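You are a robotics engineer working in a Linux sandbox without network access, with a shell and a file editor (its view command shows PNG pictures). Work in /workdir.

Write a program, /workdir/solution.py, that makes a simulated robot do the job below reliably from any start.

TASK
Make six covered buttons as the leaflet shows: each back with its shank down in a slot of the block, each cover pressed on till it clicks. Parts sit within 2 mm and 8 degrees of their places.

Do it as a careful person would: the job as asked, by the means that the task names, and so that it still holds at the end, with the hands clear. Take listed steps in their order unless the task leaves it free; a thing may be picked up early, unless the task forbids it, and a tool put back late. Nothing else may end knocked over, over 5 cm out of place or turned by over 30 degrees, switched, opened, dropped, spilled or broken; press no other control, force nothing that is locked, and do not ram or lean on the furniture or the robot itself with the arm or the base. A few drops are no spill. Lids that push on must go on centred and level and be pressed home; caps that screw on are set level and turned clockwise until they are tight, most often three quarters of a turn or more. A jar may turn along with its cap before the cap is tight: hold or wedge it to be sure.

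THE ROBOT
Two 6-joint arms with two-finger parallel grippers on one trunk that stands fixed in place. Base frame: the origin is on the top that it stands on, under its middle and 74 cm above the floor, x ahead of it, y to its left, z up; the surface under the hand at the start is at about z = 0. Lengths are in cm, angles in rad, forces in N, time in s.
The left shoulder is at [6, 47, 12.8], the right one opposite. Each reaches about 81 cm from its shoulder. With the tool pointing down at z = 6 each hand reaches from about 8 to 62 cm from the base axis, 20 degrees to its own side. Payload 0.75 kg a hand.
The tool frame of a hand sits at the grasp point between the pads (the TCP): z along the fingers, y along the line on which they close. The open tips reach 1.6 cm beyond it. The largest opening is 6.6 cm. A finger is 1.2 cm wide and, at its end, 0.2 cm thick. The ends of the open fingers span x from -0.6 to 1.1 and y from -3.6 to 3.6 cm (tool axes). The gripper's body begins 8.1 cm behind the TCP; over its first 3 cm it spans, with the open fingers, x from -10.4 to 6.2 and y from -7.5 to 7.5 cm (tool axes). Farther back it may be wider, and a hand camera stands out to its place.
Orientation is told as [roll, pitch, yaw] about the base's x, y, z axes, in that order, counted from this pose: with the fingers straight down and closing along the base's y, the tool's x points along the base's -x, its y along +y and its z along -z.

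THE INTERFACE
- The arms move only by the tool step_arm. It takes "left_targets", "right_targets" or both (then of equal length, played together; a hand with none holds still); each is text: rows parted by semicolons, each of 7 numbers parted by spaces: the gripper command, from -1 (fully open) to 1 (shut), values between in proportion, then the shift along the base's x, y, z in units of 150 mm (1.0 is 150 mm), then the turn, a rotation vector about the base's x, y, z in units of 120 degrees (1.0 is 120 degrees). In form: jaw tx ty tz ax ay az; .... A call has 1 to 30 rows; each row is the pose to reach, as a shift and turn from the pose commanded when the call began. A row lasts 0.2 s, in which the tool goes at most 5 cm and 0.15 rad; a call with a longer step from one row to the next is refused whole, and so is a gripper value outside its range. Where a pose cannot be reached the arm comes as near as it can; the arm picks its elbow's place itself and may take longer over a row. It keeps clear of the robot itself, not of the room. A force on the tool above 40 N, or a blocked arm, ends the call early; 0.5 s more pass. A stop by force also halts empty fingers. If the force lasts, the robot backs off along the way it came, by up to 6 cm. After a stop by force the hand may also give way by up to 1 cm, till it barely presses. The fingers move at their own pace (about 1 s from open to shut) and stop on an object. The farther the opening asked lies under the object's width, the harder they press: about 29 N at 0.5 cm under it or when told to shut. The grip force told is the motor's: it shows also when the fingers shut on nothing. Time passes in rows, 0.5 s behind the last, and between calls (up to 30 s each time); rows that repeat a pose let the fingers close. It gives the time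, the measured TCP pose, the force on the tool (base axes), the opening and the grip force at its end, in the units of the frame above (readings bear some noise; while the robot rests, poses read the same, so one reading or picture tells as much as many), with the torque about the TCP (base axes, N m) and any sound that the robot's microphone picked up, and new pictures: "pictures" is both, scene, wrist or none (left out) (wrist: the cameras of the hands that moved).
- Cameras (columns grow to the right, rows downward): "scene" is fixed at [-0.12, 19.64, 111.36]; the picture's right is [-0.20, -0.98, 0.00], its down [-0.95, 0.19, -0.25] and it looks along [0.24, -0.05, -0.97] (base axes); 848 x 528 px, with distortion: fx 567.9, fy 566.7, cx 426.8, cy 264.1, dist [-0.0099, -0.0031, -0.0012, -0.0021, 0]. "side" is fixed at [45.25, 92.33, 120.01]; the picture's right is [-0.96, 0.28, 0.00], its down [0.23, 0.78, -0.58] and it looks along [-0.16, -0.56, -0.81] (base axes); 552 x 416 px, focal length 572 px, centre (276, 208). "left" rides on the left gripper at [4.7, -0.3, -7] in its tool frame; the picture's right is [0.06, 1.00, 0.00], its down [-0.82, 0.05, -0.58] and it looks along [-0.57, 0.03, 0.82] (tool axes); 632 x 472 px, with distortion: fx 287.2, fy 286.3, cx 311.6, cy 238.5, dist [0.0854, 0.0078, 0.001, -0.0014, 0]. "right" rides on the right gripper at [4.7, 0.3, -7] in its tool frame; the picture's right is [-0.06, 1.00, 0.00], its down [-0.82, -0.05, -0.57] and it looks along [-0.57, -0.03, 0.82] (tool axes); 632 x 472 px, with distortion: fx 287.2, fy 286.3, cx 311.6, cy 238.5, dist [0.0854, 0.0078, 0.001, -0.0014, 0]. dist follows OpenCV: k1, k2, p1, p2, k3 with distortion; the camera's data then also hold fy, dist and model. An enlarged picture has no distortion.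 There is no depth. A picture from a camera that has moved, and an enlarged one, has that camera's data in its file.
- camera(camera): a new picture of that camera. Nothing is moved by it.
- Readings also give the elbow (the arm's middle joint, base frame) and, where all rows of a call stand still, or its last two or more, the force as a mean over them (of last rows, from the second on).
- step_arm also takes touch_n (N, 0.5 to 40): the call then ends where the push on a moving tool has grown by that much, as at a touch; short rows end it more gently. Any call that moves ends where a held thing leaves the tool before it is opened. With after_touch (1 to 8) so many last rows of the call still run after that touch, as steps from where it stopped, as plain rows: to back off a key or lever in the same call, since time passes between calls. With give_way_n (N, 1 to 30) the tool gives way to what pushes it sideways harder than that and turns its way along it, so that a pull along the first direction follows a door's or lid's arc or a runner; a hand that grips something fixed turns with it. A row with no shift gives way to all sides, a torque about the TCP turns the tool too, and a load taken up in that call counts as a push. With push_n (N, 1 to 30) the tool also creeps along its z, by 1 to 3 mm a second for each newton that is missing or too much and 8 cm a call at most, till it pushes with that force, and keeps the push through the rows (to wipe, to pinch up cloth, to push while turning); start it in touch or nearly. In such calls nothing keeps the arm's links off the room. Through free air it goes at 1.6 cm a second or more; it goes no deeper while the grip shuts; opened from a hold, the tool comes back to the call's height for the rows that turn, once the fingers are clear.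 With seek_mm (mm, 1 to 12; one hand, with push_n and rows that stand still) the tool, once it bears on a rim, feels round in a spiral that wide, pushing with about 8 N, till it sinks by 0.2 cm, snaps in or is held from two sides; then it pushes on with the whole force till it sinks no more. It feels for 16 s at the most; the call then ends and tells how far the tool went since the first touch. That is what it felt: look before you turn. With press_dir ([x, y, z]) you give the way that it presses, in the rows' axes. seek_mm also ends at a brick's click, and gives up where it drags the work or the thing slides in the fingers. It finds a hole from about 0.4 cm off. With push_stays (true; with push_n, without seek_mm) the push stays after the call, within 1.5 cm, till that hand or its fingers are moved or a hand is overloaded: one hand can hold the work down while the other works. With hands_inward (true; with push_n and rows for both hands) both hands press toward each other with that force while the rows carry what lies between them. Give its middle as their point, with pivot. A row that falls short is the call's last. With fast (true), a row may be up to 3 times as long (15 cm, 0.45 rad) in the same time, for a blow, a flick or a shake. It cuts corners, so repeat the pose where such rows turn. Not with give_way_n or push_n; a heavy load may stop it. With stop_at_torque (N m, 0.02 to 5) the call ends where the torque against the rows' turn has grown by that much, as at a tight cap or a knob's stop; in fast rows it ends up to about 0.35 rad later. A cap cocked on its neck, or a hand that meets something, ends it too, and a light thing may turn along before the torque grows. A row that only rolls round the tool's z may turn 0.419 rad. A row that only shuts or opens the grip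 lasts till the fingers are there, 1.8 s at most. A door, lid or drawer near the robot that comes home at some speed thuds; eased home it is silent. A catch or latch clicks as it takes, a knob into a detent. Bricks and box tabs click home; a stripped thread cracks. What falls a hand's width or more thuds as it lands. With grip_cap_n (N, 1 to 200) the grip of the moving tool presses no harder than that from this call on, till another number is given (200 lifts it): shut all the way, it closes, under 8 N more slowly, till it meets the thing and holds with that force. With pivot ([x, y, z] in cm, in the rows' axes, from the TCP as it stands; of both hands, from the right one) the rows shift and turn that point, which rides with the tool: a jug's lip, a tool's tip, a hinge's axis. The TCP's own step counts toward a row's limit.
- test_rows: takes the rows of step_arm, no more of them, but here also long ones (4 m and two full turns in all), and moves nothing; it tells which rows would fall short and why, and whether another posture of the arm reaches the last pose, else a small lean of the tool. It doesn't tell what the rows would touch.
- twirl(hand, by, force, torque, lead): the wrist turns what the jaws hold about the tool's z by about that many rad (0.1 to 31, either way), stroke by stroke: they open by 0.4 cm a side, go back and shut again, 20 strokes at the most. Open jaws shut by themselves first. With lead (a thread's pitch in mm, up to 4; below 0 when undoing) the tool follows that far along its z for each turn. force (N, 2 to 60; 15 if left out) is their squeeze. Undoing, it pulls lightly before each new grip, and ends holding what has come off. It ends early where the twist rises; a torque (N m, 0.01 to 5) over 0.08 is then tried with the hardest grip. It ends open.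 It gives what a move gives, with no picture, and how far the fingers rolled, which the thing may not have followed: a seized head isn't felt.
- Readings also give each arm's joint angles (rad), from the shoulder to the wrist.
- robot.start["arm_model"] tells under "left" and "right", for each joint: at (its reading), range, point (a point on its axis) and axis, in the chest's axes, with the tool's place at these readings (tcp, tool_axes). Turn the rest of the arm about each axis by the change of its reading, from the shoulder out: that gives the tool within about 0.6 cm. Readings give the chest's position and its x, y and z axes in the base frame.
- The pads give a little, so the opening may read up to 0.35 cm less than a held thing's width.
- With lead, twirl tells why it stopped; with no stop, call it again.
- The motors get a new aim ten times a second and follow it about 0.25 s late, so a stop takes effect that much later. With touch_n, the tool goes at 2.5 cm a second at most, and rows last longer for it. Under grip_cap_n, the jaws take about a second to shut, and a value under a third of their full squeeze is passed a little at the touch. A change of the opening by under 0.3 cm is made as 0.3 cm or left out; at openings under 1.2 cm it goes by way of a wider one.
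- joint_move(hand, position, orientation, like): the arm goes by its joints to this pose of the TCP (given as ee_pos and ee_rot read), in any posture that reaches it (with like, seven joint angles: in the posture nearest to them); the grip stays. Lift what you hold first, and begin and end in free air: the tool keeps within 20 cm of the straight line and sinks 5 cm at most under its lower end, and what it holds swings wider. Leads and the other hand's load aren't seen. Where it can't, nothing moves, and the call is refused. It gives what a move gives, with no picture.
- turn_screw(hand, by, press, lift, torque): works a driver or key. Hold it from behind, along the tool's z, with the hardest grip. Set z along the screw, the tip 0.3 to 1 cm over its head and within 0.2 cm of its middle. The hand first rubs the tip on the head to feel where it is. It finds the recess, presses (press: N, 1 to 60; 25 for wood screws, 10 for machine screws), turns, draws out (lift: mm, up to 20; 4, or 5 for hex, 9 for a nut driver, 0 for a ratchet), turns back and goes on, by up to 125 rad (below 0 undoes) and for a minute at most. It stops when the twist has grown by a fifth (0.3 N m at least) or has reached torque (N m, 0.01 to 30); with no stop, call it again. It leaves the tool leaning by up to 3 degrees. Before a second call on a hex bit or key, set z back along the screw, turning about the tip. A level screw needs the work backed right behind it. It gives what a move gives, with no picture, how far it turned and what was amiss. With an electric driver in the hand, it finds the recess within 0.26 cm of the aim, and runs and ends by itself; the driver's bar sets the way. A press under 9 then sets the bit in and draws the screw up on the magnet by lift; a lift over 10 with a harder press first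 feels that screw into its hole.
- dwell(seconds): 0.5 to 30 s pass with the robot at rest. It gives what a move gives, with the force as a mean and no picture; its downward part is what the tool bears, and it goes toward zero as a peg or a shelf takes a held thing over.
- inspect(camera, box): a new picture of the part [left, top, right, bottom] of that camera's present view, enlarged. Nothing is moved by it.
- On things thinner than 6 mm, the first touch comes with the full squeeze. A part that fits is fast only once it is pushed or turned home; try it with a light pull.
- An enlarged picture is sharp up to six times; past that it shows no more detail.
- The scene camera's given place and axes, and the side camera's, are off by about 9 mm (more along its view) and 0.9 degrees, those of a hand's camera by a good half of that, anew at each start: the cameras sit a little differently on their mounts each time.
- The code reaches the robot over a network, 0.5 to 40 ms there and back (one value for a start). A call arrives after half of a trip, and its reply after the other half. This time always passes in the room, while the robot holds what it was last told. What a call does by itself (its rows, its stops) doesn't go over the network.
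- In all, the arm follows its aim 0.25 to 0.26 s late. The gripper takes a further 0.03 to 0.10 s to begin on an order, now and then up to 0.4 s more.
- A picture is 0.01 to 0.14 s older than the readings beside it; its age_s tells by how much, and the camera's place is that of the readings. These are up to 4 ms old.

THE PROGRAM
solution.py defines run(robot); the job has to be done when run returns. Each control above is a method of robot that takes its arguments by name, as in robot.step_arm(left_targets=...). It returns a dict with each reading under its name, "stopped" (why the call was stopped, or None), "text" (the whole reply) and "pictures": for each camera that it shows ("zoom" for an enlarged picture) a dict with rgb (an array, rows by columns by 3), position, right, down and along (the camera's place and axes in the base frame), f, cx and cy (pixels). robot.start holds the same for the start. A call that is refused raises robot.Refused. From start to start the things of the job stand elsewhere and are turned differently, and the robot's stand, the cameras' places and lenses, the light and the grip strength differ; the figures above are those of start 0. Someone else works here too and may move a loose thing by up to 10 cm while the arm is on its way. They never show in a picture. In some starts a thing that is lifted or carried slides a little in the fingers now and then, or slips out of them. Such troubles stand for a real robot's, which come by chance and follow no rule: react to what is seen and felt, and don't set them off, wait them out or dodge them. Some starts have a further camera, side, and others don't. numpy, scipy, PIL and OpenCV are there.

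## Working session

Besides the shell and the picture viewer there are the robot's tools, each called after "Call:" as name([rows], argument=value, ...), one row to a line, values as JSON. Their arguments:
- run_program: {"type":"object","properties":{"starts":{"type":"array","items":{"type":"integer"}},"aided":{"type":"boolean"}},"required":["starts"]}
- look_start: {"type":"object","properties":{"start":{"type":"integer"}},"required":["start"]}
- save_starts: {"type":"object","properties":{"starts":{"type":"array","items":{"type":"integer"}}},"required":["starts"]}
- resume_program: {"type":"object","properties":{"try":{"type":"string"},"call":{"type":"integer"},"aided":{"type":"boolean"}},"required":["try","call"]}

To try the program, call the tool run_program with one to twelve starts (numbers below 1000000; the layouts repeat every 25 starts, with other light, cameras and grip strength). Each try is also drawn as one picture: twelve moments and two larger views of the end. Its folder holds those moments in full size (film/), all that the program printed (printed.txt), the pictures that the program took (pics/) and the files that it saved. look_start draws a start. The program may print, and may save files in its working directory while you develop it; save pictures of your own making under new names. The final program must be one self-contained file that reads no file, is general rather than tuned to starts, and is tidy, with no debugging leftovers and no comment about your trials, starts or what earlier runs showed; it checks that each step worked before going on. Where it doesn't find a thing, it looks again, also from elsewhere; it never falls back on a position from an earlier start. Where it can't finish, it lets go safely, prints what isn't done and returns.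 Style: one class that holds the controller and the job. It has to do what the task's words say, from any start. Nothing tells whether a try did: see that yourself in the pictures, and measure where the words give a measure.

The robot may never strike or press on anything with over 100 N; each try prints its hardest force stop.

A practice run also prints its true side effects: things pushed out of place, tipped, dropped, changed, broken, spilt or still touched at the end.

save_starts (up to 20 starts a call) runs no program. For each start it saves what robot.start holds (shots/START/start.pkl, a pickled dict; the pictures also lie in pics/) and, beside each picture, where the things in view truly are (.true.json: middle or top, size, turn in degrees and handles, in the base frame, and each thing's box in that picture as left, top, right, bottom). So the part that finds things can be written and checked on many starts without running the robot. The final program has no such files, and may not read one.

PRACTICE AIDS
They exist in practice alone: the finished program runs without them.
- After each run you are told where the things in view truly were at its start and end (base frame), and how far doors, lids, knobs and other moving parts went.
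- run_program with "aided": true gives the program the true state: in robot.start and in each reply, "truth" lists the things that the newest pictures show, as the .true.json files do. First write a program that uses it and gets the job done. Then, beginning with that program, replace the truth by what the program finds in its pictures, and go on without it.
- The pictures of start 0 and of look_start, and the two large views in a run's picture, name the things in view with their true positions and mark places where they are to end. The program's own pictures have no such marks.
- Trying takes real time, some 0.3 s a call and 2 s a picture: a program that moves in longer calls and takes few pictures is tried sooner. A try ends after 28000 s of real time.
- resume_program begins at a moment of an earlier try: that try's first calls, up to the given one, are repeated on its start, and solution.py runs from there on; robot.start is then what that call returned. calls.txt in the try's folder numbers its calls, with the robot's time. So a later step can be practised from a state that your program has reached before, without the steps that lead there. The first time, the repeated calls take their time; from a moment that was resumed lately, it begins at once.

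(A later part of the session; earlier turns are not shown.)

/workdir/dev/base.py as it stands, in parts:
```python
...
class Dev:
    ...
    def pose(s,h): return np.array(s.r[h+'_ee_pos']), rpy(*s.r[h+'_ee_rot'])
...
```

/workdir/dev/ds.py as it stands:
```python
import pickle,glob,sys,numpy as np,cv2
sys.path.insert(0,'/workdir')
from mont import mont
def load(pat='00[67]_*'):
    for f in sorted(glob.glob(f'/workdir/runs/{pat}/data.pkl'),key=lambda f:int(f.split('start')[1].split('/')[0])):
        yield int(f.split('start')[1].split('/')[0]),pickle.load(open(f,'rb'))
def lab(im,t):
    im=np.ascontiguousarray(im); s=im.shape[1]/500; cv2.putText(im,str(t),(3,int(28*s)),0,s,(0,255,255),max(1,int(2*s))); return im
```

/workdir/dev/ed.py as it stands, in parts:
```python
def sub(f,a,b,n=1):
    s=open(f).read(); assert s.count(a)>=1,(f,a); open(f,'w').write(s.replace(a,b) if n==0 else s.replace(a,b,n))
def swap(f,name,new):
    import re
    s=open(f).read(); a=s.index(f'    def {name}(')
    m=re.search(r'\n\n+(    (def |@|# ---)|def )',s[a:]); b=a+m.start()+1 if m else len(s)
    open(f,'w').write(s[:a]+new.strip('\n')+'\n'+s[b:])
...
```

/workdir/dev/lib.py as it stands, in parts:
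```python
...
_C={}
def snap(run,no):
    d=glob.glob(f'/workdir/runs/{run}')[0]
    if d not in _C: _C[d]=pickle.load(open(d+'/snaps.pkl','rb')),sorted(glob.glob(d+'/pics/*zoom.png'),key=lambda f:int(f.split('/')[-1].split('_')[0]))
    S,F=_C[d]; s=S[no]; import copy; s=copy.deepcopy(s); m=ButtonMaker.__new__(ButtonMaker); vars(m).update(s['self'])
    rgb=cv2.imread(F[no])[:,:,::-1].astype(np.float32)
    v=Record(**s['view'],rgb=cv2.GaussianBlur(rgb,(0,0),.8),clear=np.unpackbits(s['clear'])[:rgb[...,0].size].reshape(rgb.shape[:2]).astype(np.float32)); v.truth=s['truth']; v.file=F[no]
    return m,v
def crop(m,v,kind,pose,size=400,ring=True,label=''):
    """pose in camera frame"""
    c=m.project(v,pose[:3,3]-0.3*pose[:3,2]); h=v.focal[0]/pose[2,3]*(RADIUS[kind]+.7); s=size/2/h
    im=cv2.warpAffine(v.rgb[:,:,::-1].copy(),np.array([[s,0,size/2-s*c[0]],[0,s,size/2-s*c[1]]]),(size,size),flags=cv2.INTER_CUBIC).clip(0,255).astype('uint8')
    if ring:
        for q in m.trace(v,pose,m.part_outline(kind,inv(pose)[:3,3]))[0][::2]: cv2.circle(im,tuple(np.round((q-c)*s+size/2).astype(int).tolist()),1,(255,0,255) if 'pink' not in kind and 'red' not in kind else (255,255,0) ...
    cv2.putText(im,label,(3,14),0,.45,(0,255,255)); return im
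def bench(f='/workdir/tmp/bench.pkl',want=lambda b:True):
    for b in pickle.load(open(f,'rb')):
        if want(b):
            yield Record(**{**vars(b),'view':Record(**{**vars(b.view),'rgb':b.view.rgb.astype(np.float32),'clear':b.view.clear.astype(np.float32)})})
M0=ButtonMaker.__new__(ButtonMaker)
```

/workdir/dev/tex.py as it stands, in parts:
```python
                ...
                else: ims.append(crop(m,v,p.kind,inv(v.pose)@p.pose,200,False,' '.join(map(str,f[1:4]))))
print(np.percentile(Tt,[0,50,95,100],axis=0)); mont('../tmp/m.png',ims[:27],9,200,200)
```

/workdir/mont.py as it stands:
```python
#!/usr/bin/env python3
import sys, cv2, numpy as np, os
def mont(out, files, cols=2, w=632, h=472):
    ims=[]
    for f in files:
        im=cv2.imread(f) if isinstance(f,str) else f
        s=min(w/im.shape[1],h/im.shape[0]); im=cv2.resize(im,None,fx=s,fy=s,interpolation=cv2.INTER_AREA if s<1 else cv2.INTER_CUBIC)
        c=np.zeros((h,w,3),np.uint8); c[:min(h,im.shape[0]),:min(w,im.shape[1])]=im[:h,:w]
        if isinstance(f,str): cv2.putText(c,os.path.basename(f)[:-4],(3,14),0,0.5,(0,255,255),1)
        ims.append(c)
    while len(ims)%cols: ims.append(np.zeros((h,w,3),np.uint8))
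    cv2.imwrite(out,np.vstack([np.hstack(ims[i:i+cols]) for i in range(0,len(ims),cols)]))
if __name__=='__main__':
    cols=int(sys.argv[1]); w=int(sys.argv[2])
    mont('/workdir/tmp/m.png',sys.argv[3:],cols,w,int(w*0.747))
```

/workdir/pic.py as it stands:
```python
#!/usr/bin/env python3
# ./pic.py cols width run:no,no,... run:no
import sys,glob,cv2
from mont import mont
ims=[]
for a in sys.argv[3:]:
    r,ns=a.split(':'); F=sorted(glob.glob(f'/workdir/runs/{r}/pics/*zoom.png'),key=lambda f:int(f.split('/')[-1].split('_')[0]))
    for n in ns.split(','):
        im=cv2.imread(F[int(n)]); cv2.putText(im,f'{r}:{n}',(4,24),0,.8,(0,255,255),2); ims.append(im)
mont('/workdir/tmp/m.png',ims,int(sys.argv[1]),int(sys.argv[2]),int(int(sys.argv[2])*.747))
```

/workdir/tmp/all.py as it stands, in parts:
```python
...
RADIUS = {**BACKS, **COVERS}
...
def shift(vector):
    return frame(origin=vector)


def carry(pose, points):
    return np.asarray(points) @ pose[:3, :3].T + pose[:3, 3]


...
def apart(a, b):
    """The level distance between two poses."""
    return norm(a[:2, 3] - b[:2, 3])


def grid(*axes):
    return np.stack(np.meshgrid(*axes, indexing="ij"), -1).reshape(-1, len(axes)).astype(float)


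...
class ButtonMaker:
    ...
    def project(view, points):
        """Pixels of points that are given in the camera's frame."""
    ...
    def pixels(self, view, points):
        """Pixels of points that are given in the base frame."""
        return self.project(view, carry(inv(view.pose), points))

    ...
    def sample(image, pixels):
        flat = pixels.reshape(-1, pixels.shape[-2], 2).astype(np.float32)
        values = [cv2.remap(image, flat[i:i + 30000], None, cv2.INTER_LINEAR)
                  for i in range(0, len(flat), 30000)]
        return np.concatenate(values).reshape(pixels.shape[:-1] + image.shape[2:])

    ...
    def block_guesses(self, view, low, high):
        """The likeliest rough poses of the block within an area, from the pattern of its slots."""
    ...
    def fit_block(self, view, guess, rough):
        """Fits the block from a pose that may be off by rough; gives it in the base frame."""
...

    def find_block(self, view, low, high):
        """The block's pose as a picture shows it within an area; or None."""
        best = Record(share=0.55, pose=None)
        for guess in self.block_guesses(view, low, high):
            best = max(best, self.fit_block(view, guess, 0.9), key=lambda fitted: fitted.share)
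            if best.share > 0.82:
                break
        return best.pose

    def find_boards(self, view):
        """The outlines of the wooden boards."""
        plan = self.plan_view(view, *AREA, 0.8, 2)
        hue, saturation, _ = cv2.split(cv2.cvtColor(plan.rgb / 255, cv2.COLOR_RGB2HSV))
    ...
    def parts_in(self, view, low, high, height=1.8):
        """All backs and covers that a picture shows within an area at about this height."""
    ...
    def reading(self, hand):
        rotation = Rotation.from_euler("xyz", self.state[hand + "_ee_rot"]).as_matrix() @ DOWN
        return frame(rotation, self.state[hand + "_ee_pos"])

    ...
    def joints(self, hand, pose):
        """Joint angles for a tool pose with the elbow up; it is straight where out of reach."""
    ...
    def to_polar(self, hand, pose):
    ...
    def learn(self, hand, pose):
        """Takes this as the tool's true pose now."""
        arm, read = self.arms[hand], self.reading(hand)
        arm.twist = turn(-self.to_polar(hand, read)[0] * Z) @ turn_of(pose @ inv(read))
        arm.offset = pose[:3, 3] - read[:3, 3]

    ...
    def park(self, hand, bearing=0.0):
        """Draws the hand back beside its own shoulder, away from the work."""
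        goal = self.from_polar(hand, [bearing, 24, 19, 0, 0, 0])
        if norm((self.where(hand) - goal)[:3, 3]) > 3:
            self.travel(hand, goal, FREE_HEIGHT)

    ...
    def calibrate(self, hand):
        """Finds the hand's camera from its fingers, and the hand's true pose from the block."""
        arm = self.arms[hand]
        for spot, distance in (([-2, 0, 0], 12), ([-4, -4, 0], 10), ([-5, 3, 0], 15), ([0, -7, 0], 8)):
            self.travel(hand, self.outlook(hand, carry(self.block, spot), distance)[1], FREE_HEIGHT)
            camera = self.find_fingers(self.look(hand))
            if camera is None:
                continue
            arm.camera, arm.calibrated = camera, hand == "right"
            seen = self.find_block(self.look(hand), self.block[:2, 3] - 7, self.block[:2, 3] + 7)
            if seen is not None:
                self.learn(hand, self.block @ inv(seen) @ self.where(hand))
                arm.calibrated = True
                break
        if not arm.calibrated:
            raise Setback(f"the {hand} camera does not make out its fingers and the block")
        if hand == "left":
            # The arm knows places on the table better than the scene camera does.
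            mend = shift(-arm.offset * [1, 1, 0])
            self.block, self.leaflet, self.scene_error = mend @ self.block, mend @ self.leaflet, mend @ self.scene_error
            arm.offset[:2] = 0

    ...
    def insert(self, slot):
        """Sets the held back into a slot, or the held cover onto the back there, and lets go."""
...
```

```bash
cd /workdir/dev && cat > t1.py <<'E'
from lib import *
st=pickle.load(open('/workdir/shots/37706/start.pkl','rb'))
for k in st:
    if 'ee_' in k or 'joint' in k: print(k,st[k])
class R:
    start=st; Refused=KeyError
    def step_arm(s,**k):
        for key,t in k.items():
            print(key); print(np.array([[float(x) for x in r.split()] for r in t.split(';')])*[1,15,15,15,2.094,2.094,2.094])
        raise SystemExit
m=ButtonMaker(R()); print(m.joints('right',m.reading('right')),m.to_polar('right',m.reading('right')), m.arms['right'].shoulder)
S=pickle.load(open('/workdir/runs/018_start37706/snaps.pkl','rb')); print({k:v for k,v in S[0]['self']['state'].items() if 'right' in k})
m.park('right')
E
python t1.py; grep -n "" ../runs/018_start37706/log.txt | sed -n 1,8p | cut -c1-200
```

```text
left_ee_pos [41.31, 39.9, 26.56]
left_ee_rot [0.005, 0.016, 0.0]
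left_joint angles [0.201, 0.021, 0.0, 1.421, -0.002, 1.716, 0.199]
right_ee_pos [28.84, 1.0, 21.2]
right_ee_rot [-0.017, 0.009, 0.004]
right_joint angles [1.126, 0.887, 0.0, 0.197, 0.002, 2.077, 1.122]
[1.126 1.083 0.    0.001 2.078 1.122] [ 1.126 53.152 21.2    0.001  0.019 -1.122] [  5.99 -46.99  12.79]
{'right_ee_pos': [29.54, -47.13, 20.72], 'right_ee_rot': [0.005, -0.03, 0.003], 'right_contact_force': [4.0, -0.3, 2.7], 'right_moment': [0.05, -0.02, -0.03], 'right_finger_gap': 6.6, 'right_grip_force': 0.0, 'right_joint angles': [-0.01, -0.426, 0.0, 2.059, 0.007, 1.478, -0.014], 'right_elbow': [-1.01, -46.92, 42.58], 'right_mean force': [4.97, 0.44, 2.17], "right joints allow a turn about the tool's z of": [2.967, -2.967], 'stopped in row 20 (right hand)': 'the arm was blocked; the commanded pose is now the measured one'}
right_targets
[[ -1.      0.      0.      0.      0.     -0.     -0.   ]
 [ -1.      0.      0.      0.      0.     -0.     -0.   ]
 [ -1.      0.097  -3.638   0.426   0.011  -0.004   0.049]
 [ -1.      0.162  -7.069   0.179   0.012  -0.004   0.094]
 [ -1.      0.229 -10.495  -0.059   0.012  -0.003   0.135]
 [ -1.      0.296 -13.919  -0.289   0.013  -0.003   0.17 ]
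 [ -1.      0.363 -17.339  -0.512   0.014  -0.003   0.199]
 [ -1.      0.431 -20.757  -0.727   0.015  -0.003   0.22 ]
 [ -1.      0.498 -24.173  -0.936   0.015  -0.003   0.232]
 [ -1.      0.566 -27.588  -1.138   0.016  -0.004   0.233]
 [ -1.      0.634 -30.999  -1.332   0.017  -0.004   0.223]
 [ -1.      0.702 -34.409  -1.52    0.017  -0.005   0.2  ]
 [ -1.      0.771 -37.817  -1.701   0.017  -0.006   0.164]
 [ -1.      0.842 -41.223  -1.874   0.018  -0.008   0.115]
 [ -1.      0.914 -44.628  -2.041   0.017  -0.009   0.058]
 [ -1.      0.987 -48.032  -2.2     0.017  -0.011  -0.004]
 [ -1.      0.987 -48.032  -2.2     0.017  -0.011  -0.004]
 [ -1.      0.987 -48.032  -2.2     0.017  -0.011  -0.004]
 [ -1.      0.987 -48.032  -2.2     0.017  -0.011  -0.004]
 [ -1.      0.987 -48.032  -2.2     0.017  -0.011  -0.004]]
1:0 survey() @0s
2:1     ! {'stopped': 'stopped in row 20 (right hand): the arm was blocked; the commanded pose is now the measured one', 'stopped in row 20 (right hand)': 'the arm was blocked; the commanded pose is n
3:1  survey() SETBACK the right arm was stopped: stopped in row 20 (right hand): the arm was blocked; the commanded pose is now the measured one pic-1 gaps 6.6 6.6
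4:1 survey() @6s
5:4  find_block(pic0, (15, -10), (48, 38)) -> [28.73 12.3   2.22]t1y1 
6:5  calibrate(left) @21s
7:8   find_fingers(pic2) -> [ 4.14 -0.32 -6.18]t36y86 
8:9   find_block(pic3, [21.71  5.36], [35.71 19.36]) -> [29.3  14.88  2.03]t2y0 
```

```bash
cd /workdir/dev && cat > t2.py <<'E'
from lib import *
import itertools
for d in sorted(glob.glob('/workdir/runs/01[5-8]*')):
    r=d.split('/')[-1]; S=pickle.load(open(d+'/snaps.pkl','rb')); out=[]
    for no in (3,5):
        m,v=snap(r,no)
        if not v.hand: continue
        res=[]
        for g in itertools.islice(m.block_guesses(v,m.block[:2,3]-7,m.block[:2,3]+7),7):
            f=m.fit_block(v,g,0.9); res.append((round(f.share,2),round(f.shown,2),round(apart(f.pose,m.block),1)))
        res=[x for x in res]; good={}
        for i,x in enumerate(res):
            if x[0]>0.55: good.setdefault(round(x[2]),(i,*x))
        out.append(f'{v.hand[0]} '+' '.join(f'#{i}:{a}/{b}/{c}' for i,a,b,c in good.values()))
    print(r,' | '.join(out)); import lib; lib._C.clear()
E
python t2.py
```

```text
015_start0 l #1:0.88/0.84/0.7 #3:0.6/0.78/6.1 | r #1:0.75/0.84/1.1 #3:0.68/0.62/6.0
015_start1 l #1:0.94/0.84/1.9 #3:0.76/0.58/7.1 | r #0:0.95/0.77/0.9 #3:0.64/0.9/6.4 #5:0.82/0.53/7.3
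015_start10 l #0:0.94/0.78/0.2 #3:0.66/0.75/7.0 | r #0:0.89/0.85/0.2 #3:0.77/0.57/7.0
015_start19 l #1:0.94/0.8/1.3 #3:0.63/0.81/6.3 | r #1:0.9/0.88/1.1 #3:0.78/0.63/5.7
015_start2 l #0:0.96/0.79/0.9 #3:0.78/0.61/6.7 | r #0:0.94/0.73/0.8 #3:0.65/0.86/6.5
015_start20 l #1:0.94/0.82/1.3 #3:0.73/0.59/7.3 #5:0.64/0.8/6.5 | r #0:0.76/0.82/0.1 #3:0.71/0.56/6.7
015_start21 l #0:0.94/0.83/0.5 #3:0.75/0.65/6.4 #5:0.68/0.75/7.2 | r #1:0.89/0.87/0.8 #3:0.76/0.58/6.6
015_start24 l #1:0.93/0.85/2.2 #3:0.6/0.83/6.4 | r #0:0.9/0.78/0.7 #3:0.79/0.52/6.2
015_start5 l #1:0.93/0.87/1.6 #3:0.7/0.68/6.8 | r #0:0.93/0.86/0.2 #3:0.79/0.58/7.0
015_start6 l #1:0.8/0.71/3.9 | r #1:0.79/0.76/1.2
015_start7 l #1:0.93/0.82/1.2 #3:0.77/0.58/5.9 | r #1:0.93/0.7/1.0 #3:0.62/0.87/6.7
015_start9 l #1:0.59/0.72/3.9 | r #1:0.66/0.82/2.4
016_start103 l #1:0.97/0.73/2.2 #3:0.67/0.85/4.6 | r #0:0.74/0.82/0.6 #3:0.69/0.57/7.1
016_start108 l #1:0.88/0.79/1.2 #3:0.58/0.81/5.9 | r #0:0.88/0.86/0.5 #3:0.78/0.59/7.3 #5:0.59/0.92/6.2
016_start111 l #1:0.94/0.82/1.6 #3:0.66/0.79/5.3 | r #0:0.88/0.81/0.7 #3:0.6/0.89/6.1
016_start112 l #1:0.96/0.83/3.2 #3:0.74/0.7/3.6 | r #1:0.92/0.83/1.3 #3:0.79/0.57/5.5
016_start113 l #0:0.95/0.76/0.1 #3:0.61/0.87/6.9 | r #0:0.91/0.77/0.8 #3:0.81/0.54/6.3
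016_start114 l #1:0.95/0.82/2.0 #3:0.74/0.58/7.4 | r #0:0.93/0.79/1.1 #3:0.67/0.89/6.0
016_start115 l #1:0.96/0.8/1.1 #3:0.76/0.61/5.7 | r #0:0.92/0.72/0.5 #3:0.6/0.93/6.5 #5:0.77/0.45/7.1
016_start116 l #1:0.93/0.74/1.6 #3:0.65/0.75/7.7 #5:0.79/0.54/6.2 | r #1:0.93/0.77/1.5 #3:0.83/0.56/5.9
016_start117 l #0:0.96/0.75/0.8 #3:0.7/0.75/7.3 #5:0.8/0.54/6.4 | r #0:0.93/0.76/0.2 #3:0.62/0.91/6.7
016_start118 l #1:0.86/0.83/3.1 #3:0.66/0.79/3.7 | r #1:0.93/0.89/1.2 #3:0.8/0.61/5.6
016_start122 l #1:0.96/0.79/1.6 #3:0.73/0.69/6.2 | r #0:0.91/0.88/0.4 #3:0.77/0.63/6.5
016_start123 l #1:0.94/0.83/1.4 #3:0.75/0.64/5.6 | r #1:0.93/0.72/0.9 #3:0.6/0.92/6.0
017_start204 l #1:0.95/0.85/2.1 #3:0.71/0.71/5.4 | r #0:0.94/0.87/0.4 #3:0.79/0.61/7.0
017_start209 l #1:0.93/0.85/1.3 #3:0.69/0.71/6.1 | r #1:0.88/0.73/2.3
017_start215 l #0:0.96/0.81/0.8 #3:0.69/0.8/6.0 | r #0:0.78/0.84/0.5 #3:0.74/0.57/7.3
017_start221 l #1:0.72/0.89/3.0 | r #1:0.64/0.84/0.7 #3:0.61/0.57/6.5
017_start222 l #1:0.89/0.79/1.8 #3:0.69/0.75/5.0 | r #0:0.66/0.91/0.2 #4:0.56/0.65/6.8
017_start227 l #1:0.77/0.72/2.4 | r #0:0.79/0.75/0.8
018_start1000 l #1:0.95/0.87/1.5 #3:0.7/0.68/6.4 #5:0.67/0.76/7.4 | r #1:0.93/0.82/1.1 #3:0.78/0.61/6.0
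018_start148807 l #1:0.96/0.69/3.7 | r #1:0.95/0.75/1.1 #3:0.65/0.89/6.7
018_start15504 l #1:0.95/0.72/2.5 #5:0.75/0.57/6.4 | r #0:0.92/0.85/0.2 #3:0.8/0.55/6.9
018_start2301 l #1:0.97/0.74/2.5 #3:0.74/0.73/6.4 | r #0:0.92/0.81/0.7 #3:0.8/0.56/7.2 #5:0.61/0.94/6.4
018_start259909 l #1:0.77/0.85/1.6 | r 
018_start26605 l #0:0.95/0.78/0.7 #3:0.66/0.76/6.2 | r #0:0.73/0.82/0.2 #3:0.68/0.55/7.0
018_start371010 l #0:0.96/0.75/0.9 #3:0.68/0.76/5.9 | r #0:0.9/0.84/0.2 #3:0.79/0.56/7.0
018_start37706 l #1:0.94/0.71/2.6 #3:0.64/0.85/4.3 | r #1:0.93/0.78/1.2 #3:0.63/0.96/5.5
018_start4402 l #1:0.94/0.8/1.4 #3:0.63/0.86/5.7 | r #1:0.75/0.76/0.8
018_start482119 l #1:0.91/0.77/2.0 #3:0.59/0.79/6.0 | r #1:0.93/0.86/1.0 #3:0.76/0.62/5.8
018_start593220 l #1:0.96/0.78/1.3 #3:0.72/0.66/6.1 | r #0:0.79/0.85/0.2 #3:0.73/0.59/6.7
018_start704324 l #1:0.94/0.76/2.5 #3:0.67/0.79/4.6 | r #0:0.9/0.87/0.5 #3:0.79/0.6/6.4
```

```bash
cd /workdir/dev && cat ed.py && python - <<'E'
from ed import *
swap(T,'find_block','''    def find_block(self, view, low, high):
        """The block's pose as a picture shows it within an area; or None."""
        def merit(fitted):
            return fitted.share * np.sqrt(fitted.shown)

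        best = Record(share=0.52, shown=1, pose=None)
        for guess in self.block_guesses(view, low, high):
            best = max(best, self.fit_block(view, guess, 0.9), key=merit)
            if merit(best) > 0.78:
                break
        return best.pose
''')
sub(S,'''            if seen is not None:
                self.learn(hand''','''            if seen is not None and (hand == "left" or apart(seen, self.block) < 3.4):
                self.learn(hand''')
E
cat > flips.py <<'E'
from lib import *
import lib
out=[]
for d in sorted(glob.glob('/workdir/runs/'+sys.argv[1])):
    r=d.split('/')[-1]; S=pickle.load(open(d+'/snaps.pkl','rb')); seen=set()
    for no,s in enumerate(S):
        for t in s['truth']:
            if t['name'].endswith('n back') and t.get('tilt',0)>60:
                key=(tuple(t['centre']),s['view']['hand'],tuple(np.round(s['view']['pose'][:3,3]/2)),tuple(np.round(s['view']['centre']/50)))
                if key in seen: continue
                seen.add(key); m,v=snap(r,no); p=m.pixels(v,np.array([t['centre']]))
                if m.sample(v.clear,p)[0]>.9: out.append((r,no,t['name'].replace('button ',''),t['centre'],t['tilt'],v.hand,round(norm(v.pose[:3,3]-t['centre'])),t))
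    lib._C.clear()
pickle.dump(out,open('../tmp/flips.pkl','wb'))
print(out[0][-1]); ims=[]
for r,no,kind,c,tilt,hand,dist,t in out:
    m,v=snap(r,no); b=t['box']; px=np.array([b[0]+b[2],b[1]+b[3]])/2; z=(inv(v.pose)@shift(c))[2,3]
    ims.append(crop(m,v,kind,shift([*((px-v.centre)/v.focal*z),z]),200,False,f'{r[-3:]}:{no} {kind[0]} T{tilt} {dist}'))
print(len(ims)); sys.path.insert(0,'..'); from mont import mont
mont('../tmp/m.png',ims[:40],8,200,200)
E
python flips.py '017*'
```

```text
def sub(f,a,b,n=1):
    s=open(f).read(); assert s.count(a)>=1,(f,a); open(f,'w').write(s.replace(a,b) if n==0 else s.replace(a,b,n))
def swap(f,name,new):
    import re
    s=open(f).read(); a=s.index(f'    def {name}(')
    m=re.search(r'\n\n+(    (def |@|# ---)|def )',s[a:]); b=a+m.start()+1 if m else len(s)
    open(f,'w').write(s[:a]+new.strip('\n')+'\n'+s[b:])
H,P,T,R,A,M,S,J=[f'/workdir/src/{n}.py' for n in '00_head 10_pictures 12_things 14_parts 20_arm 22_motion 30_survey 40_job'.split()]
{'name': 'small button back', 'centre': [33.2, 26.2, 0.8], 'size': [3.0, 3.0, 1.6], 'yaw': -140.0, 'tilt': 180, 'foot_top_z': [0.0, 1.6]}Traceback (most recent call last):
  File "/workdir/dev/flips.py", line 17, in <module>
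    m,v=snap(r,no); b=t['box']; px=np.array([b[0]+b[2],b[1]+b[3]])/2; z=(inv(v.pose)@shift(c))[2,3]
                      ~^^^^^^^
KeyError: 'box'
```

View /workdir/tmp/m.png

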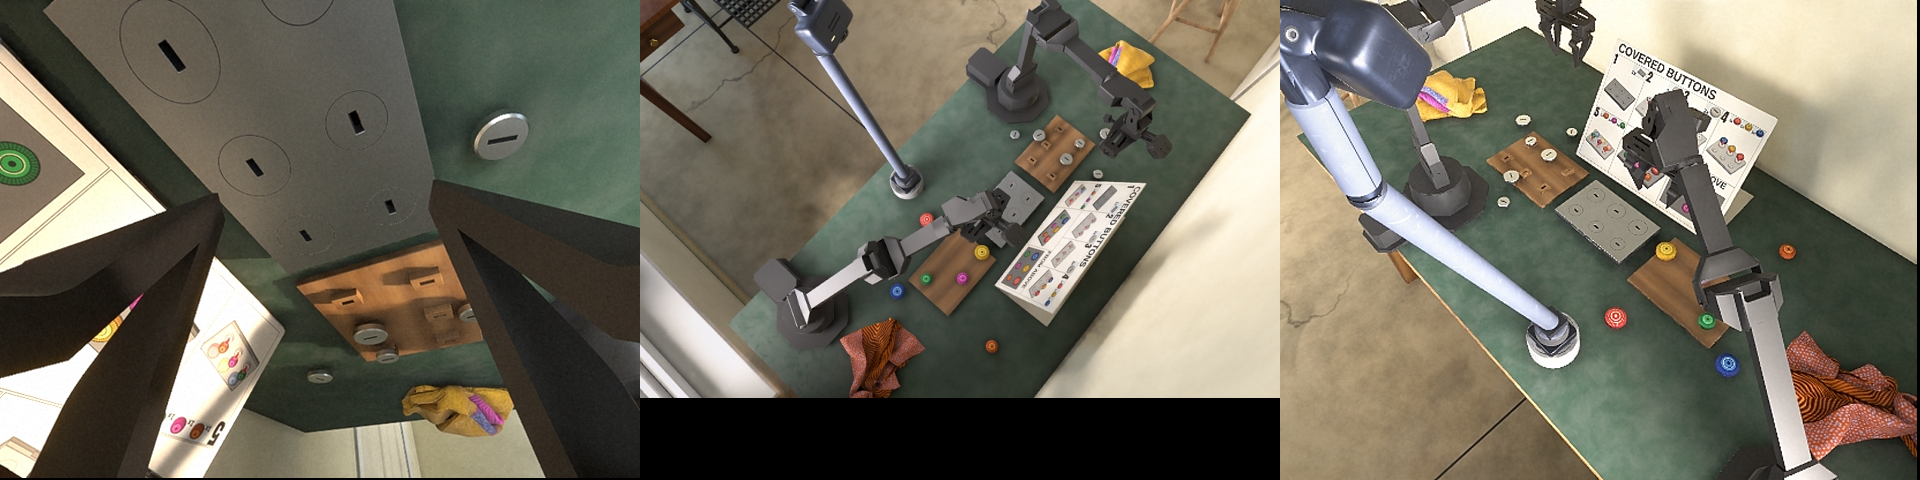

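```bash
cd /workdir/dev && cat > flips2.py <<'E'
from lib import *
import lib
out=pickle.load(open('../tmp/flips.pkl','rb')); ims=[]
S=pickle.load(open('../runs/018_start593220/snaps.pkl','rb')); seen=set()
if not any('593220' in o[0] for o in out):
  for no in range(36,90):
    m,v=snap('018_start593220',no); c=[33.7,43.9,1.6]; key=(tuple(np.round(v.pose[:3,3]/2)),tuple(np.round(v.centre/50)))
    if key not in seen and m.sample(v.clear,m.pixels(v,np.array([c])))[0]>.9: seen.add(key); out.append(('018_start593220',no,'small back',c,180,v.hand,round(norm(v.pose[:3,3]-c)),None))
  pickle.dump(out,open('../tmp/flips.pkl','wb'))
for r,no,kind,c,tilt,hand,dist,t in out:
    m,v=snap(r,no)
    if v.focal[0]/dist<9: continue
    true=np.round((m.block[:3,3]-[3.7,4,2])/5)*5+[3.7,4,2]
    RADIUS['x']=2.8
    ims.append(crop(m,v,'x',inv(v.pose)@shift(c+m.block[:3,3]-true),200,False,f'{r[-3:]}:{no} {kind[0]} T{tilt} {dist}'))
print(len(ims)); sys.path.insert(0,'..'); from mont import mont
mont('../tmp/m.png',ims[:48],8,200,200)
E
python flips2.py
```

```text
93
```

View /workdir/tmp/m.png

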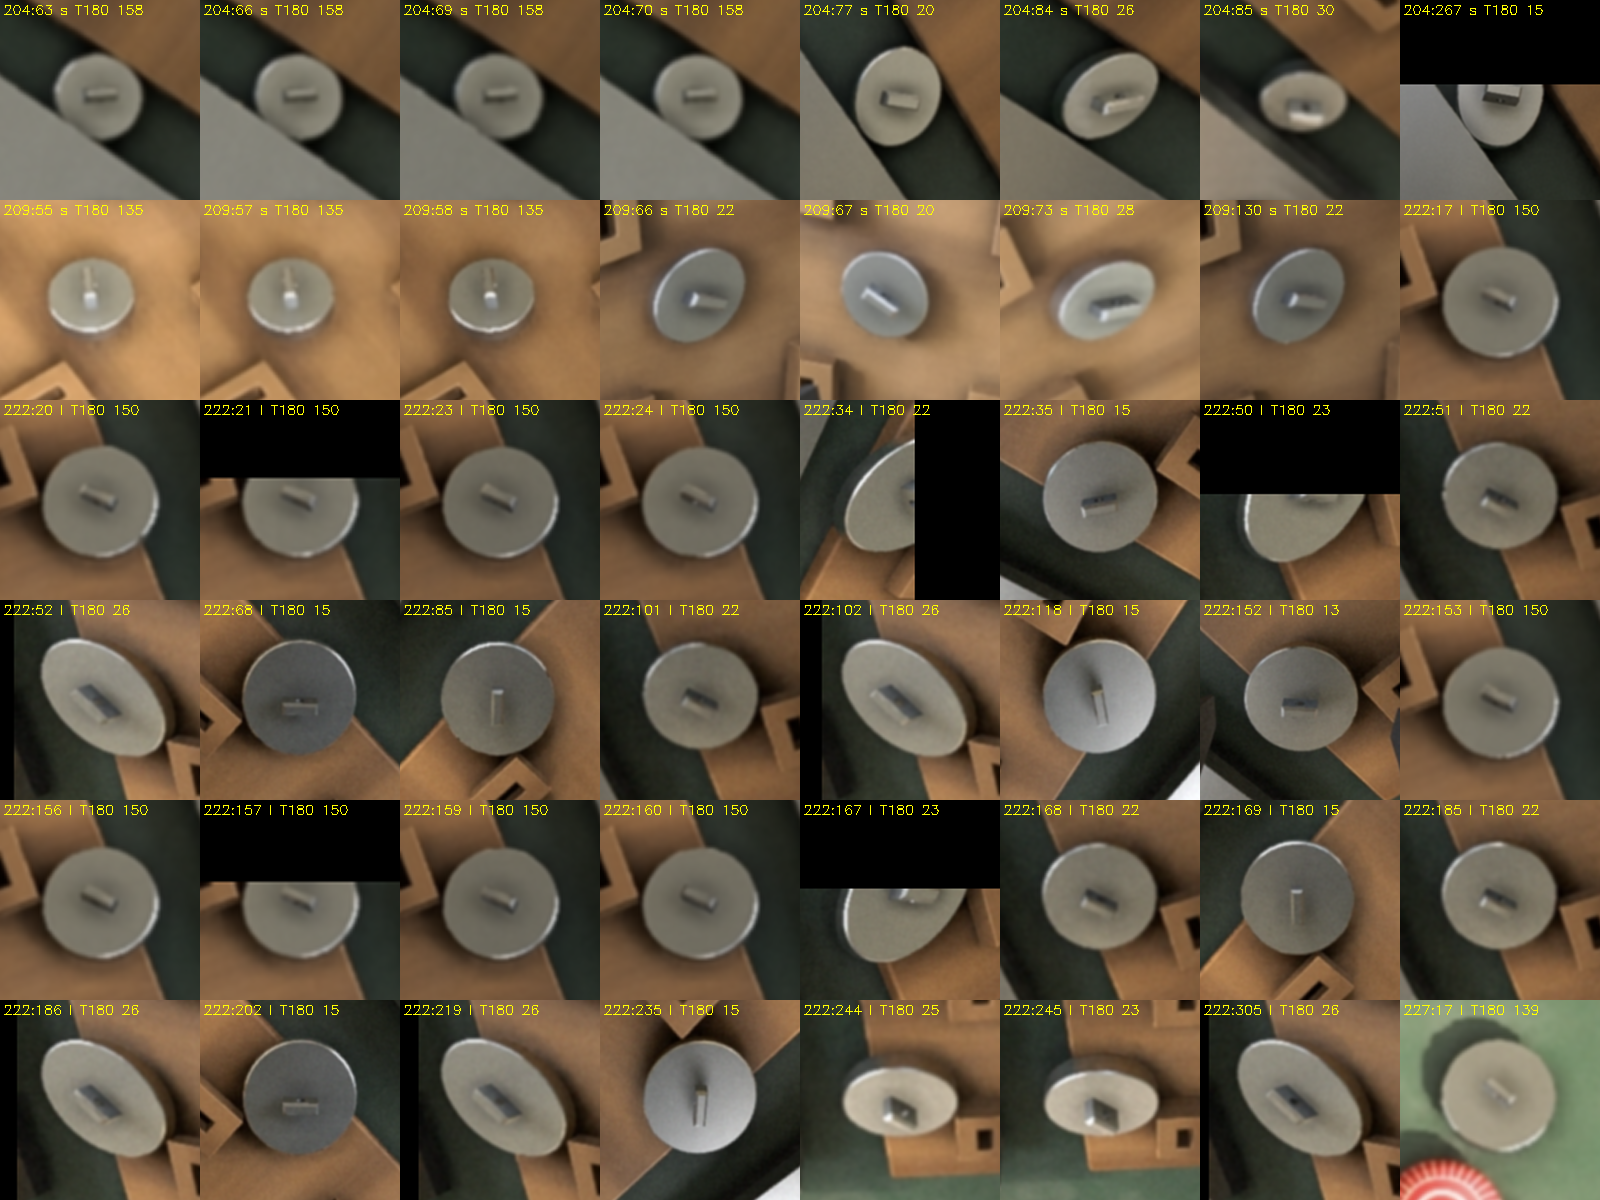

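```bash
cd /workdir && L=runs/017_start215/log.txt; grep -n "calibrate(.*->" $L | cut -c1-150; grep -n -B4 "SETBACK the left arm was stopped" $L | grep -v ' ! ' | head -10 | cut -c1-210; echo; grep -n -B9 "do not get down" $L | head -10 | cut -c1-200;  grep -n -B9 "do not get down" runs/017_start227/log.txt | head -10 | cut -c1-200; grep -n -B2 "orange cover is not where" $L | tail -n +5 | grep -v plan_grasp| cut -c1-200; grep -n -A12 "INJECT left small back" runs/017_start222/log.txt | cut -c1-200 | head -8; grep -n TRUTH runs/017_start222/log.txt | awk '{print length($0)}' | tr '\n' ' '
```

```text
6:8  calibrate(left) ->  [0.   0.   0.06] [ 2.17 -1.79  0.25] [ 5.27 -0.37 -7.26]
10:12  calibrate(right) ->  [-0.13  0.06 -0.05] [-0.36 -1.34  4.3 ] [ 5.3   0.11 -6.86]
222-215   glance(left, [36.98 21.62  1.5 ], 8) -> (small back[37.04 21.63  1.47]t32y28m0.73) 
223-215   plan_grasp(left, small back[37.04 21.63  1.47]t32y28m0.73) -> (3.68, [36.93 21.54  2.32]t32y28) 
224-217   refit(pic62, small back, [37.04 21.63  1.47]t32y28) -> [37.   22.07  1.17]t32y29 
226:221   pick(left, small back[36.98 21.62  1.5 ]t0y28m0.72) SETBACK the left arm was stopped: stopped in row 3 (left hand): the force on the tool passed its limit at 41 N (the readings are from after the stop
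--
244-251   glance(left, [36.71 21.76  1.82], 8) -> (small back[36.99 22.1   1.24]t34y29m0.81) 
245-251   plan_grasp(left, small back[36.99 22.1   1.24]t34y29m0.81) -> (5.65, [36.5  21.82  1.86]t26y-163) 
246-253   refit(pic79, small back, [36.99 22.1   1.24]t34y29) -> [36.98 21.91  1.26]t34y29 
248:257   pick(left, small back[36.71 21.76  1.82]t31y30m0.75) SETBACK the left arm was stopped: stopped in row 3 (left hand): the force on the tool passed its limit at 49 N (the readings are from after the sto
--

451-553   glance(left, [22.57 -5.62  1.39], 8) -> (red cover[22.68 -5.33  1.13]t1y0m0.97) 
452-553   plan_grasp(left, red cover[22.68 -5.33  1.13]t1y0m0.97) -> (0.04, [22.77 -5.65  1.58]t1y-75) 
453-555   refit(pic212, red cover, [22.68 -5.33  1.13]t1y0) -> [22.68 -5.33  1.13]t1y0 
454-558   nudge(left, [-0.09 -0.03 -0.45]) ->  [22.89 -5.67  2.12]t1y-74
455-559   nudge(left, [-0.1   0.01 -0.44]) ->  [22.91 -5.68  2.09]t1y-74
456-560   nudge(left, [-0.12  0.01 -0.41]) ->  [22.92 -5.71  2.08]t1y-74
457-561   nudge(left, [-0.13  0.04 -0.  ]) ->  [22.92 -5.72  2.07]t1y-74
458-562   nudge(left, [-0.13  0.05 -0.  ]) ->  [22.92 -5.73  2.07]t1y-75
459-563   nudge(left, [-0.13  0.05 -0.  ]) ->  [22.9  -5.72  2.07]t1y-75
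460:563   pick(left, red cover[22.57 -5.62  1.39]t0y30m1.00) SETBACK the fingers do not get down beside the red cover pic212 gaps 5.92 5.68
860-1379   glance(left, [14.06 -8.87  1.5 ], 8) -> (orange cover[14.37 -8.94  1.41]t1y0m0.87) 
861-1379   plan_grasp(left, orange cover[14.37 -8.94  1.41]t1y0m0.87) -> (0.04, [14.38 -9.26  1.86]t1y-90) 
862-1381   refit(pic585, orange cover, [14.37 -8.94  1.41]t1y0) -> [14.38 -8.94  1.4 ]t1y0 
863-1384   nudge(left, [-0.04 -0.14 -0.23]) ->  [14.41 -9.09  1.85]t0y-90
864-1385   nudge(left, [-0.02 -0.14  0.01]) ->  [14.52 -9.18  1.66]t1y-90
865-1386   nudge(left, [-0.11 -0.07  0.16]) ->  [14.45 -9.46  2.14]t1y-90
866-1387   nudge(left, [-0.05  0.16 -0.  ]) ->  [14.37 -9.42  2.2 ]t1y-90
867-1388   nudge(left, [ 0.01  0.12 -0.  ]) ->  [14.31 -9.16  2.21]t1y-90
868-1389   nudge(left, [ 0.06 -0.08 -0.  ]) ->  [14.34 -9.31  2.29]t1y-90
869:1389   pick(left, orange cover[14.06 -8.87  1.5 ]t0y-0m0.75) SETBACK the fingers do not get down beside the orange cover pic585 gaps 4.9 4.68
687-818   glance(left, [26.01 -2.58  1.5 ], 8) -> () 
688:818   pick(left, orange cover[26.01 -2.58  1.5 ]t0y6m0.85) SETBACK the orange cover is not where it was seen pic275 gaps 6.6 4.69
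--
698-832   glance(left, [26.01 -2.58  1.5 ], 8) -> () 
699:832   pick(left, orange cover[26.01 -2.58  1.5 ]t0y6m0.85) SETBACK the orange cover is not where it was seen pic284 gaps 6.6 4.69
--
709-846   glance(left, [26.01 -2.58  1.5 ], 8) -> () 
710:846   pick(left, orange cover[26.01 -2.58  1.5 ]t0y6m0.86) SETBACK the orange cover is not where it was seen pic293 gaps 6.6 4.69
--
733-889   glance(left, [25.68 -2.97  3.25], 8) -> () 
734:889   pick(left, orange cover[25.68 -2.97  3.25]t31y5m0.69) SETBACK the orange cover is not where it was seen pic314 gaps 6.6 6.6
--
757-932   glance(left, [26.14 -2.42  2.46], 8) -> () 
758:932   pick(left, orange cover[26.14 -2.42  2.46]t42y14m0.95) SETBACK the orange cover is not where it was seen pic335 gaps 6.6 6.6
--
781-976   glance(left, [25.91 -2.79  2.93], 8) -> () 
782:976   pick(left, orange cover[25.91 -2.79  2.93]t31y1m0.70) SETBACK the orange cover is not where it was seen pic356 gaps 6.6 6.6
330:521 INJECT left small back
331-521 INJECT row 10 of 18
332-523   refit(pic246, small back, [30.19 12.2   5.03]t1y1) -> None 
333-523   insert(5) SETBACK the small back does not sit well in the fingers pic246 gaps 0.0 6.6
334-524 set_gap(left, 0) ->  0.0 [30.41 12.03  5.76]t0y-44 room 8.3
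335-525 set_gap(left, 4.30) ->  4.29 [30.24 12.07  5.51]t1y-44 room 8.0
336-526 survey() @1403s
337-529  find_block(pic247, (15, -10), (48, 38)) -> [33.4  19.1   2.75]t0y0 
416 418 418 419 419 419 419 419 419 419 16 16 16 16 16 16 16 16 16 16 16 16 
```

```bash
cd /workdir && ./pic.py 3 600 017_start215:275,335,212 017_start222:248,250,253; cd dev; python - <<'E'
from lib import *
import lib
for d in sorted(glob.glob('/workdir/runs/01[5-8]*')):
    S=pickle.load(open(d+'/snaps.pkl','rb')); B=S[9]['self']['boards']
    sz=[sorted(np.round([norm(b[0]-b[1]),norm(b[1]-b[2])]).astype(int).tolist()) for b in B]
    print(d.split('start')[-1],sz,end='; ')
E
grep -h -A12 '"cover board"' ../shots/37706/pics/000_scene.true.json | tr -d ' \n' | cut -c1-100; python - <<'E'
import json
for t in json.load(open('/workdir/shots/37706/pics/000_scene.true.json')):
    if 'button' not in t['name'] or 'block' in t['name']: print({k:t[k] for k in ('name','centre','size') if k in t})
E
```

```text
0 [[16, 22], [16, 22]]; 1 [[16, 22], [16, 22]]; 10 [[16, 22], [16, 22]]; 19 [[16, 22], [16, 22]]; 2 [[16, 22], [16, 22]]; 20 [[16, 22], [16, 22]]; 21 [[16, 22], [16, 22]]; 24 [[17, 23], [16, 22]]; 5 [[16, 22], [16, 22]]; 6 [[16, 22], [16, 22]]; 7 [[16, 22], [16, 21]]; 9 [[16, 22], [17, 23]]; 103 [[16, 22], [16, 22]]; 108 [[16, 22], [16, 22]]; 111 [[16, 22], [16, 22]]; 112 [[16, 22], [16, 22]]; 113 [[18, 22], [16, 22]]; 114 [[16, 22], [16, 22]]; 115 [[16, 22], [16, 22]]; 116 [[16, 22], [15, 21]]; 117 [[16, 22], [16, 22]]; 118 [[16, 22], [16, 22]]; 122 [[16, 22], [16, 22]]; 123 [[15, 21], [16, 22]]; 204 [[16, 22], [16, 22]]; 209 [[16, 22], [16, 22]]; 215 [[16, 22], [14, 22]]; 221 [[16, 22], [15, 22]]; 222 [[16, 22], [16, 22]]; 227 [[16, 22], [16, 22]]; 1000 [[16, 22], [16, 22]]; 148807 [[16, 22], [16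, 22]]; 15504 [[16, 22], [16, 22]]; 2301 [[16, 22], [16, 22]]; 259909 [[17, 22], [16, 22], [9, 14]]; 26605 [[16, 22], [16, 21]]; 371010 [[16, 22], [16, 22]]; 37706 [[16, 22], [16, 22]]; 4402 [[16, 22], [16, 22]]; 482119 [[16, 21], [16, 21]]; 593220 [[17, 23], [16, 22]]; 704324 [[17, 23], [16, 22]]; {"time_s":0.0,"things":[{"name":"largebuttonback","centre":[21.1,39.7,1.6],"size":[4.0,4.0,1.6],"yawTraceback (most recent call last):
  File "<stdin>", line 3, in <module>
TypeError: string indices must be integers, not 'str'
```

View /workdir/tmp/m.png

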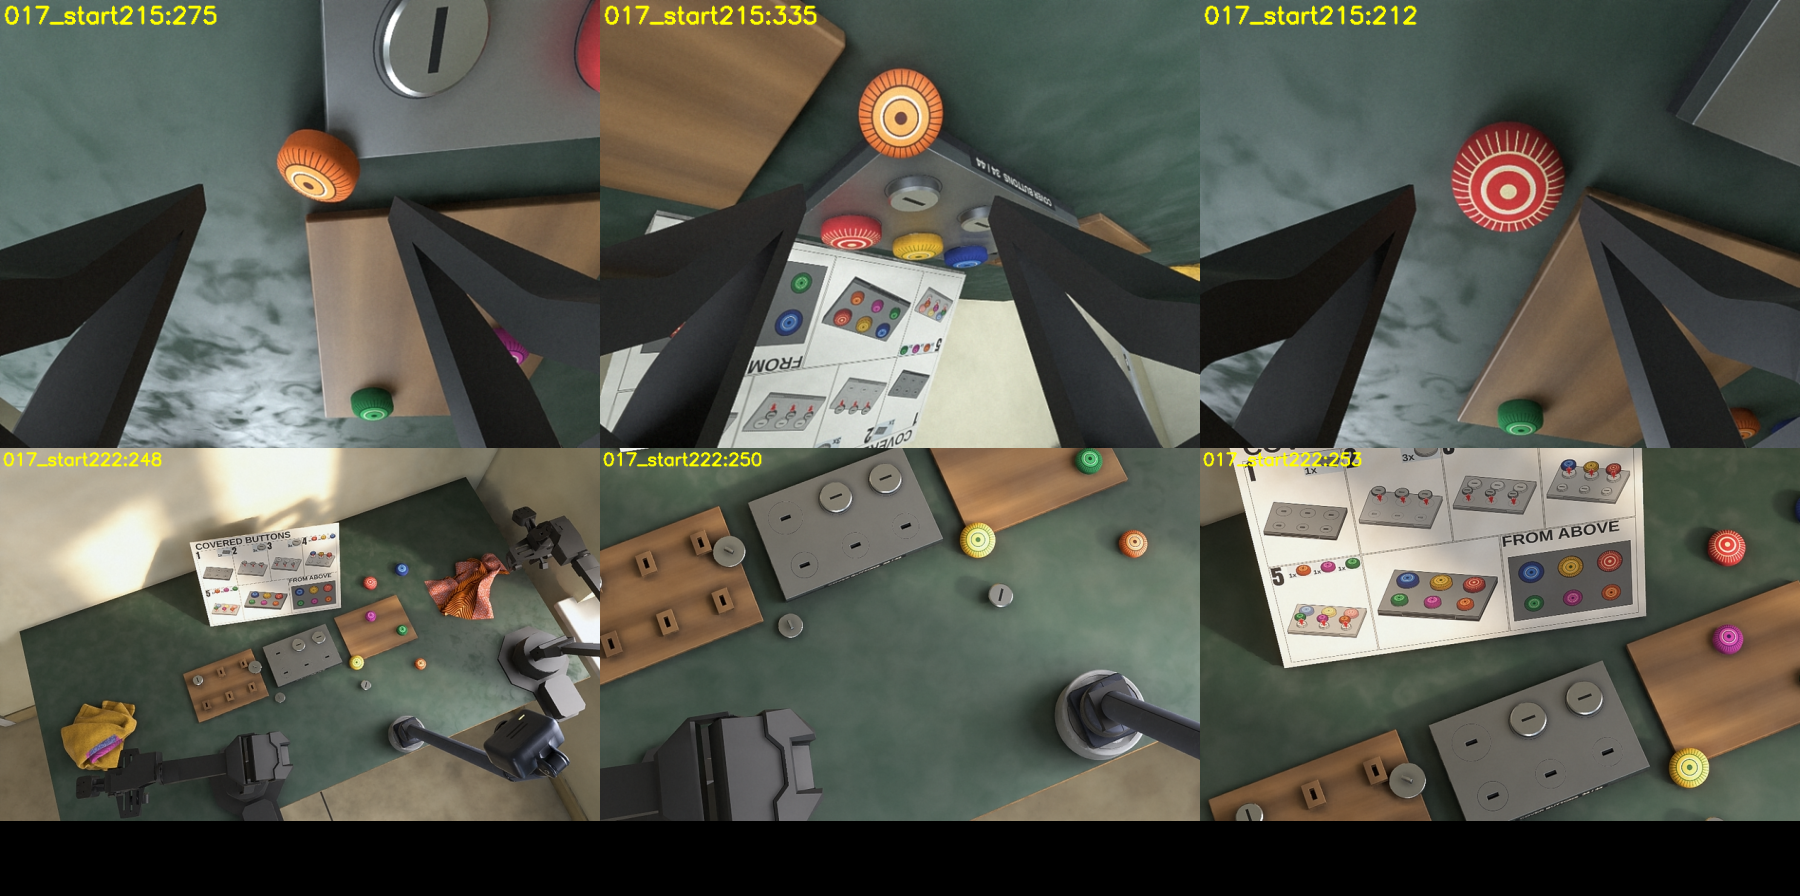

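```bash
cd /workdir && cp -r src tmp/src_v2 && python --version && cd dev && cat mkbench.py | head -30 && cat > t3.py <<'E'
from lib import *
import lib
def dash(m,view,pose):
    pts=grid([0,-0.45,0.45],np.linspace(-0.65,0.65,9),[0]).reshape(3,9,3)
    g=m.sample(view.rgb,m.project(view,carry(pose,pts))).mean(-1)
    r=g[0]/np.minimum(g[1],g[2]); return 1-np.percentile(r,80)
D=[]
for b in bench(want=lambda b:'back' in b.kind):
    D.append(dash(M0,b.view,b.pose))
print('upright',len(D),np.percentile(D,[0,1,2,5,20,50,90]))
out=pickle.load(open('../tmp/flips.pkl','rb'))
for r,no,kind,c,tilt,hand,dist,t in out:
    m,v=snap(r,no)
    if v.focal[0]/dist<9: continue
    c=np.array(c)
    for p in m.parts_in(v,c[:2]-3,c[:2]+3,1.8):
        if apart(p.pose,shift(c))<2.2: print(r,no,hand,p.kind,round(p.merit,2),round(dash(m,v,inv(v.pose)@p.pose),2),end='; ')
E
python t3.py
```

```text
Python 3.13.15
import re,os
from lib import *
import lib
B=[]
for pat in sys.argv[2:]:
  for d in sorted(glob.glob(f'/workdir/runs/{pat}')):
    run=d.split('/')[-1]; lib._C.clear()
    for l in open(d+'/log.txt'):
        g=re.search(r'refit\(pic(\d+), (\w+ \w+), \[([^\]]*)\]',l)
        if not g: continue
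        no,kind,p=int(g.group(1)),g.group(2),np.array(g.group(3).split(),float)
        m,v=snap(run,no); arm=m.arms[v.hand]
        if arm.held: tag='held'; pose=m.where(v.hand)@arm.held.pose; ref=inv(arm.camera)
        else:
            s=[s for s in range(6) if norm(m.seat(kind,s)[:3,3]-p)<.8]
            if s:
                try: m.track_block(v)
                except Setback: continue
                tag='seat'; pose=m.seat(kind,s[0]); ref=inv(v.pose)@pose
                if kind in COVERS and s[0] not in m.pressed: tag='loose'
            else: tag='pick'; pose=min([q for q in m.loose if q.kind==kind],key=lambda q:norm(q.pose[:3,3]-p)).pose; ref=inv(v.pose)@pose
        pose=inv(v.pose)@pose; c=m.project(v,pose[:3,3]); h=v.focal[0]/pose[2,3]*4.2
        lo=np.maximum(c-h,0).astype(int); hi=(c+h).astype(int); sl=np.s_[lo[1]:hi[1],lo[0]:hi[0]]
        w=Record(**{**vars(v),'rgb':v.rgb[sl].astype(np.float16),'clear':v.clear[sl].astype(bool),'centre':v.centre-lo,'truth':None})
        B.append(Record(id=f'{run[:3]}.{run[9:]}:{no}',tag=tag,kind=kind,pose=pose,ref=ref,view=w))
pickle.dump(B,open(sys.argv[1],'wb')); print(len(B))
upright 302 [-1.257 -0.194 -0.066  0.411  0.61   0.664  0.714]
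017_start204 63 None small back 0.65 -0.06; 017_start204 70 None small back 0.64 0.2; 017_start222 21 None large back 0.69 0.2; 017_start222 101 left large back 0.65 0.28; 017_start222 156 None large back 0.69 0.24; 017_start222 157 None large back 0.7 0.18; 017_start222 168 left large back 0.65 0.33; 017_start222 185 left large back 0.66 0.28; 
```

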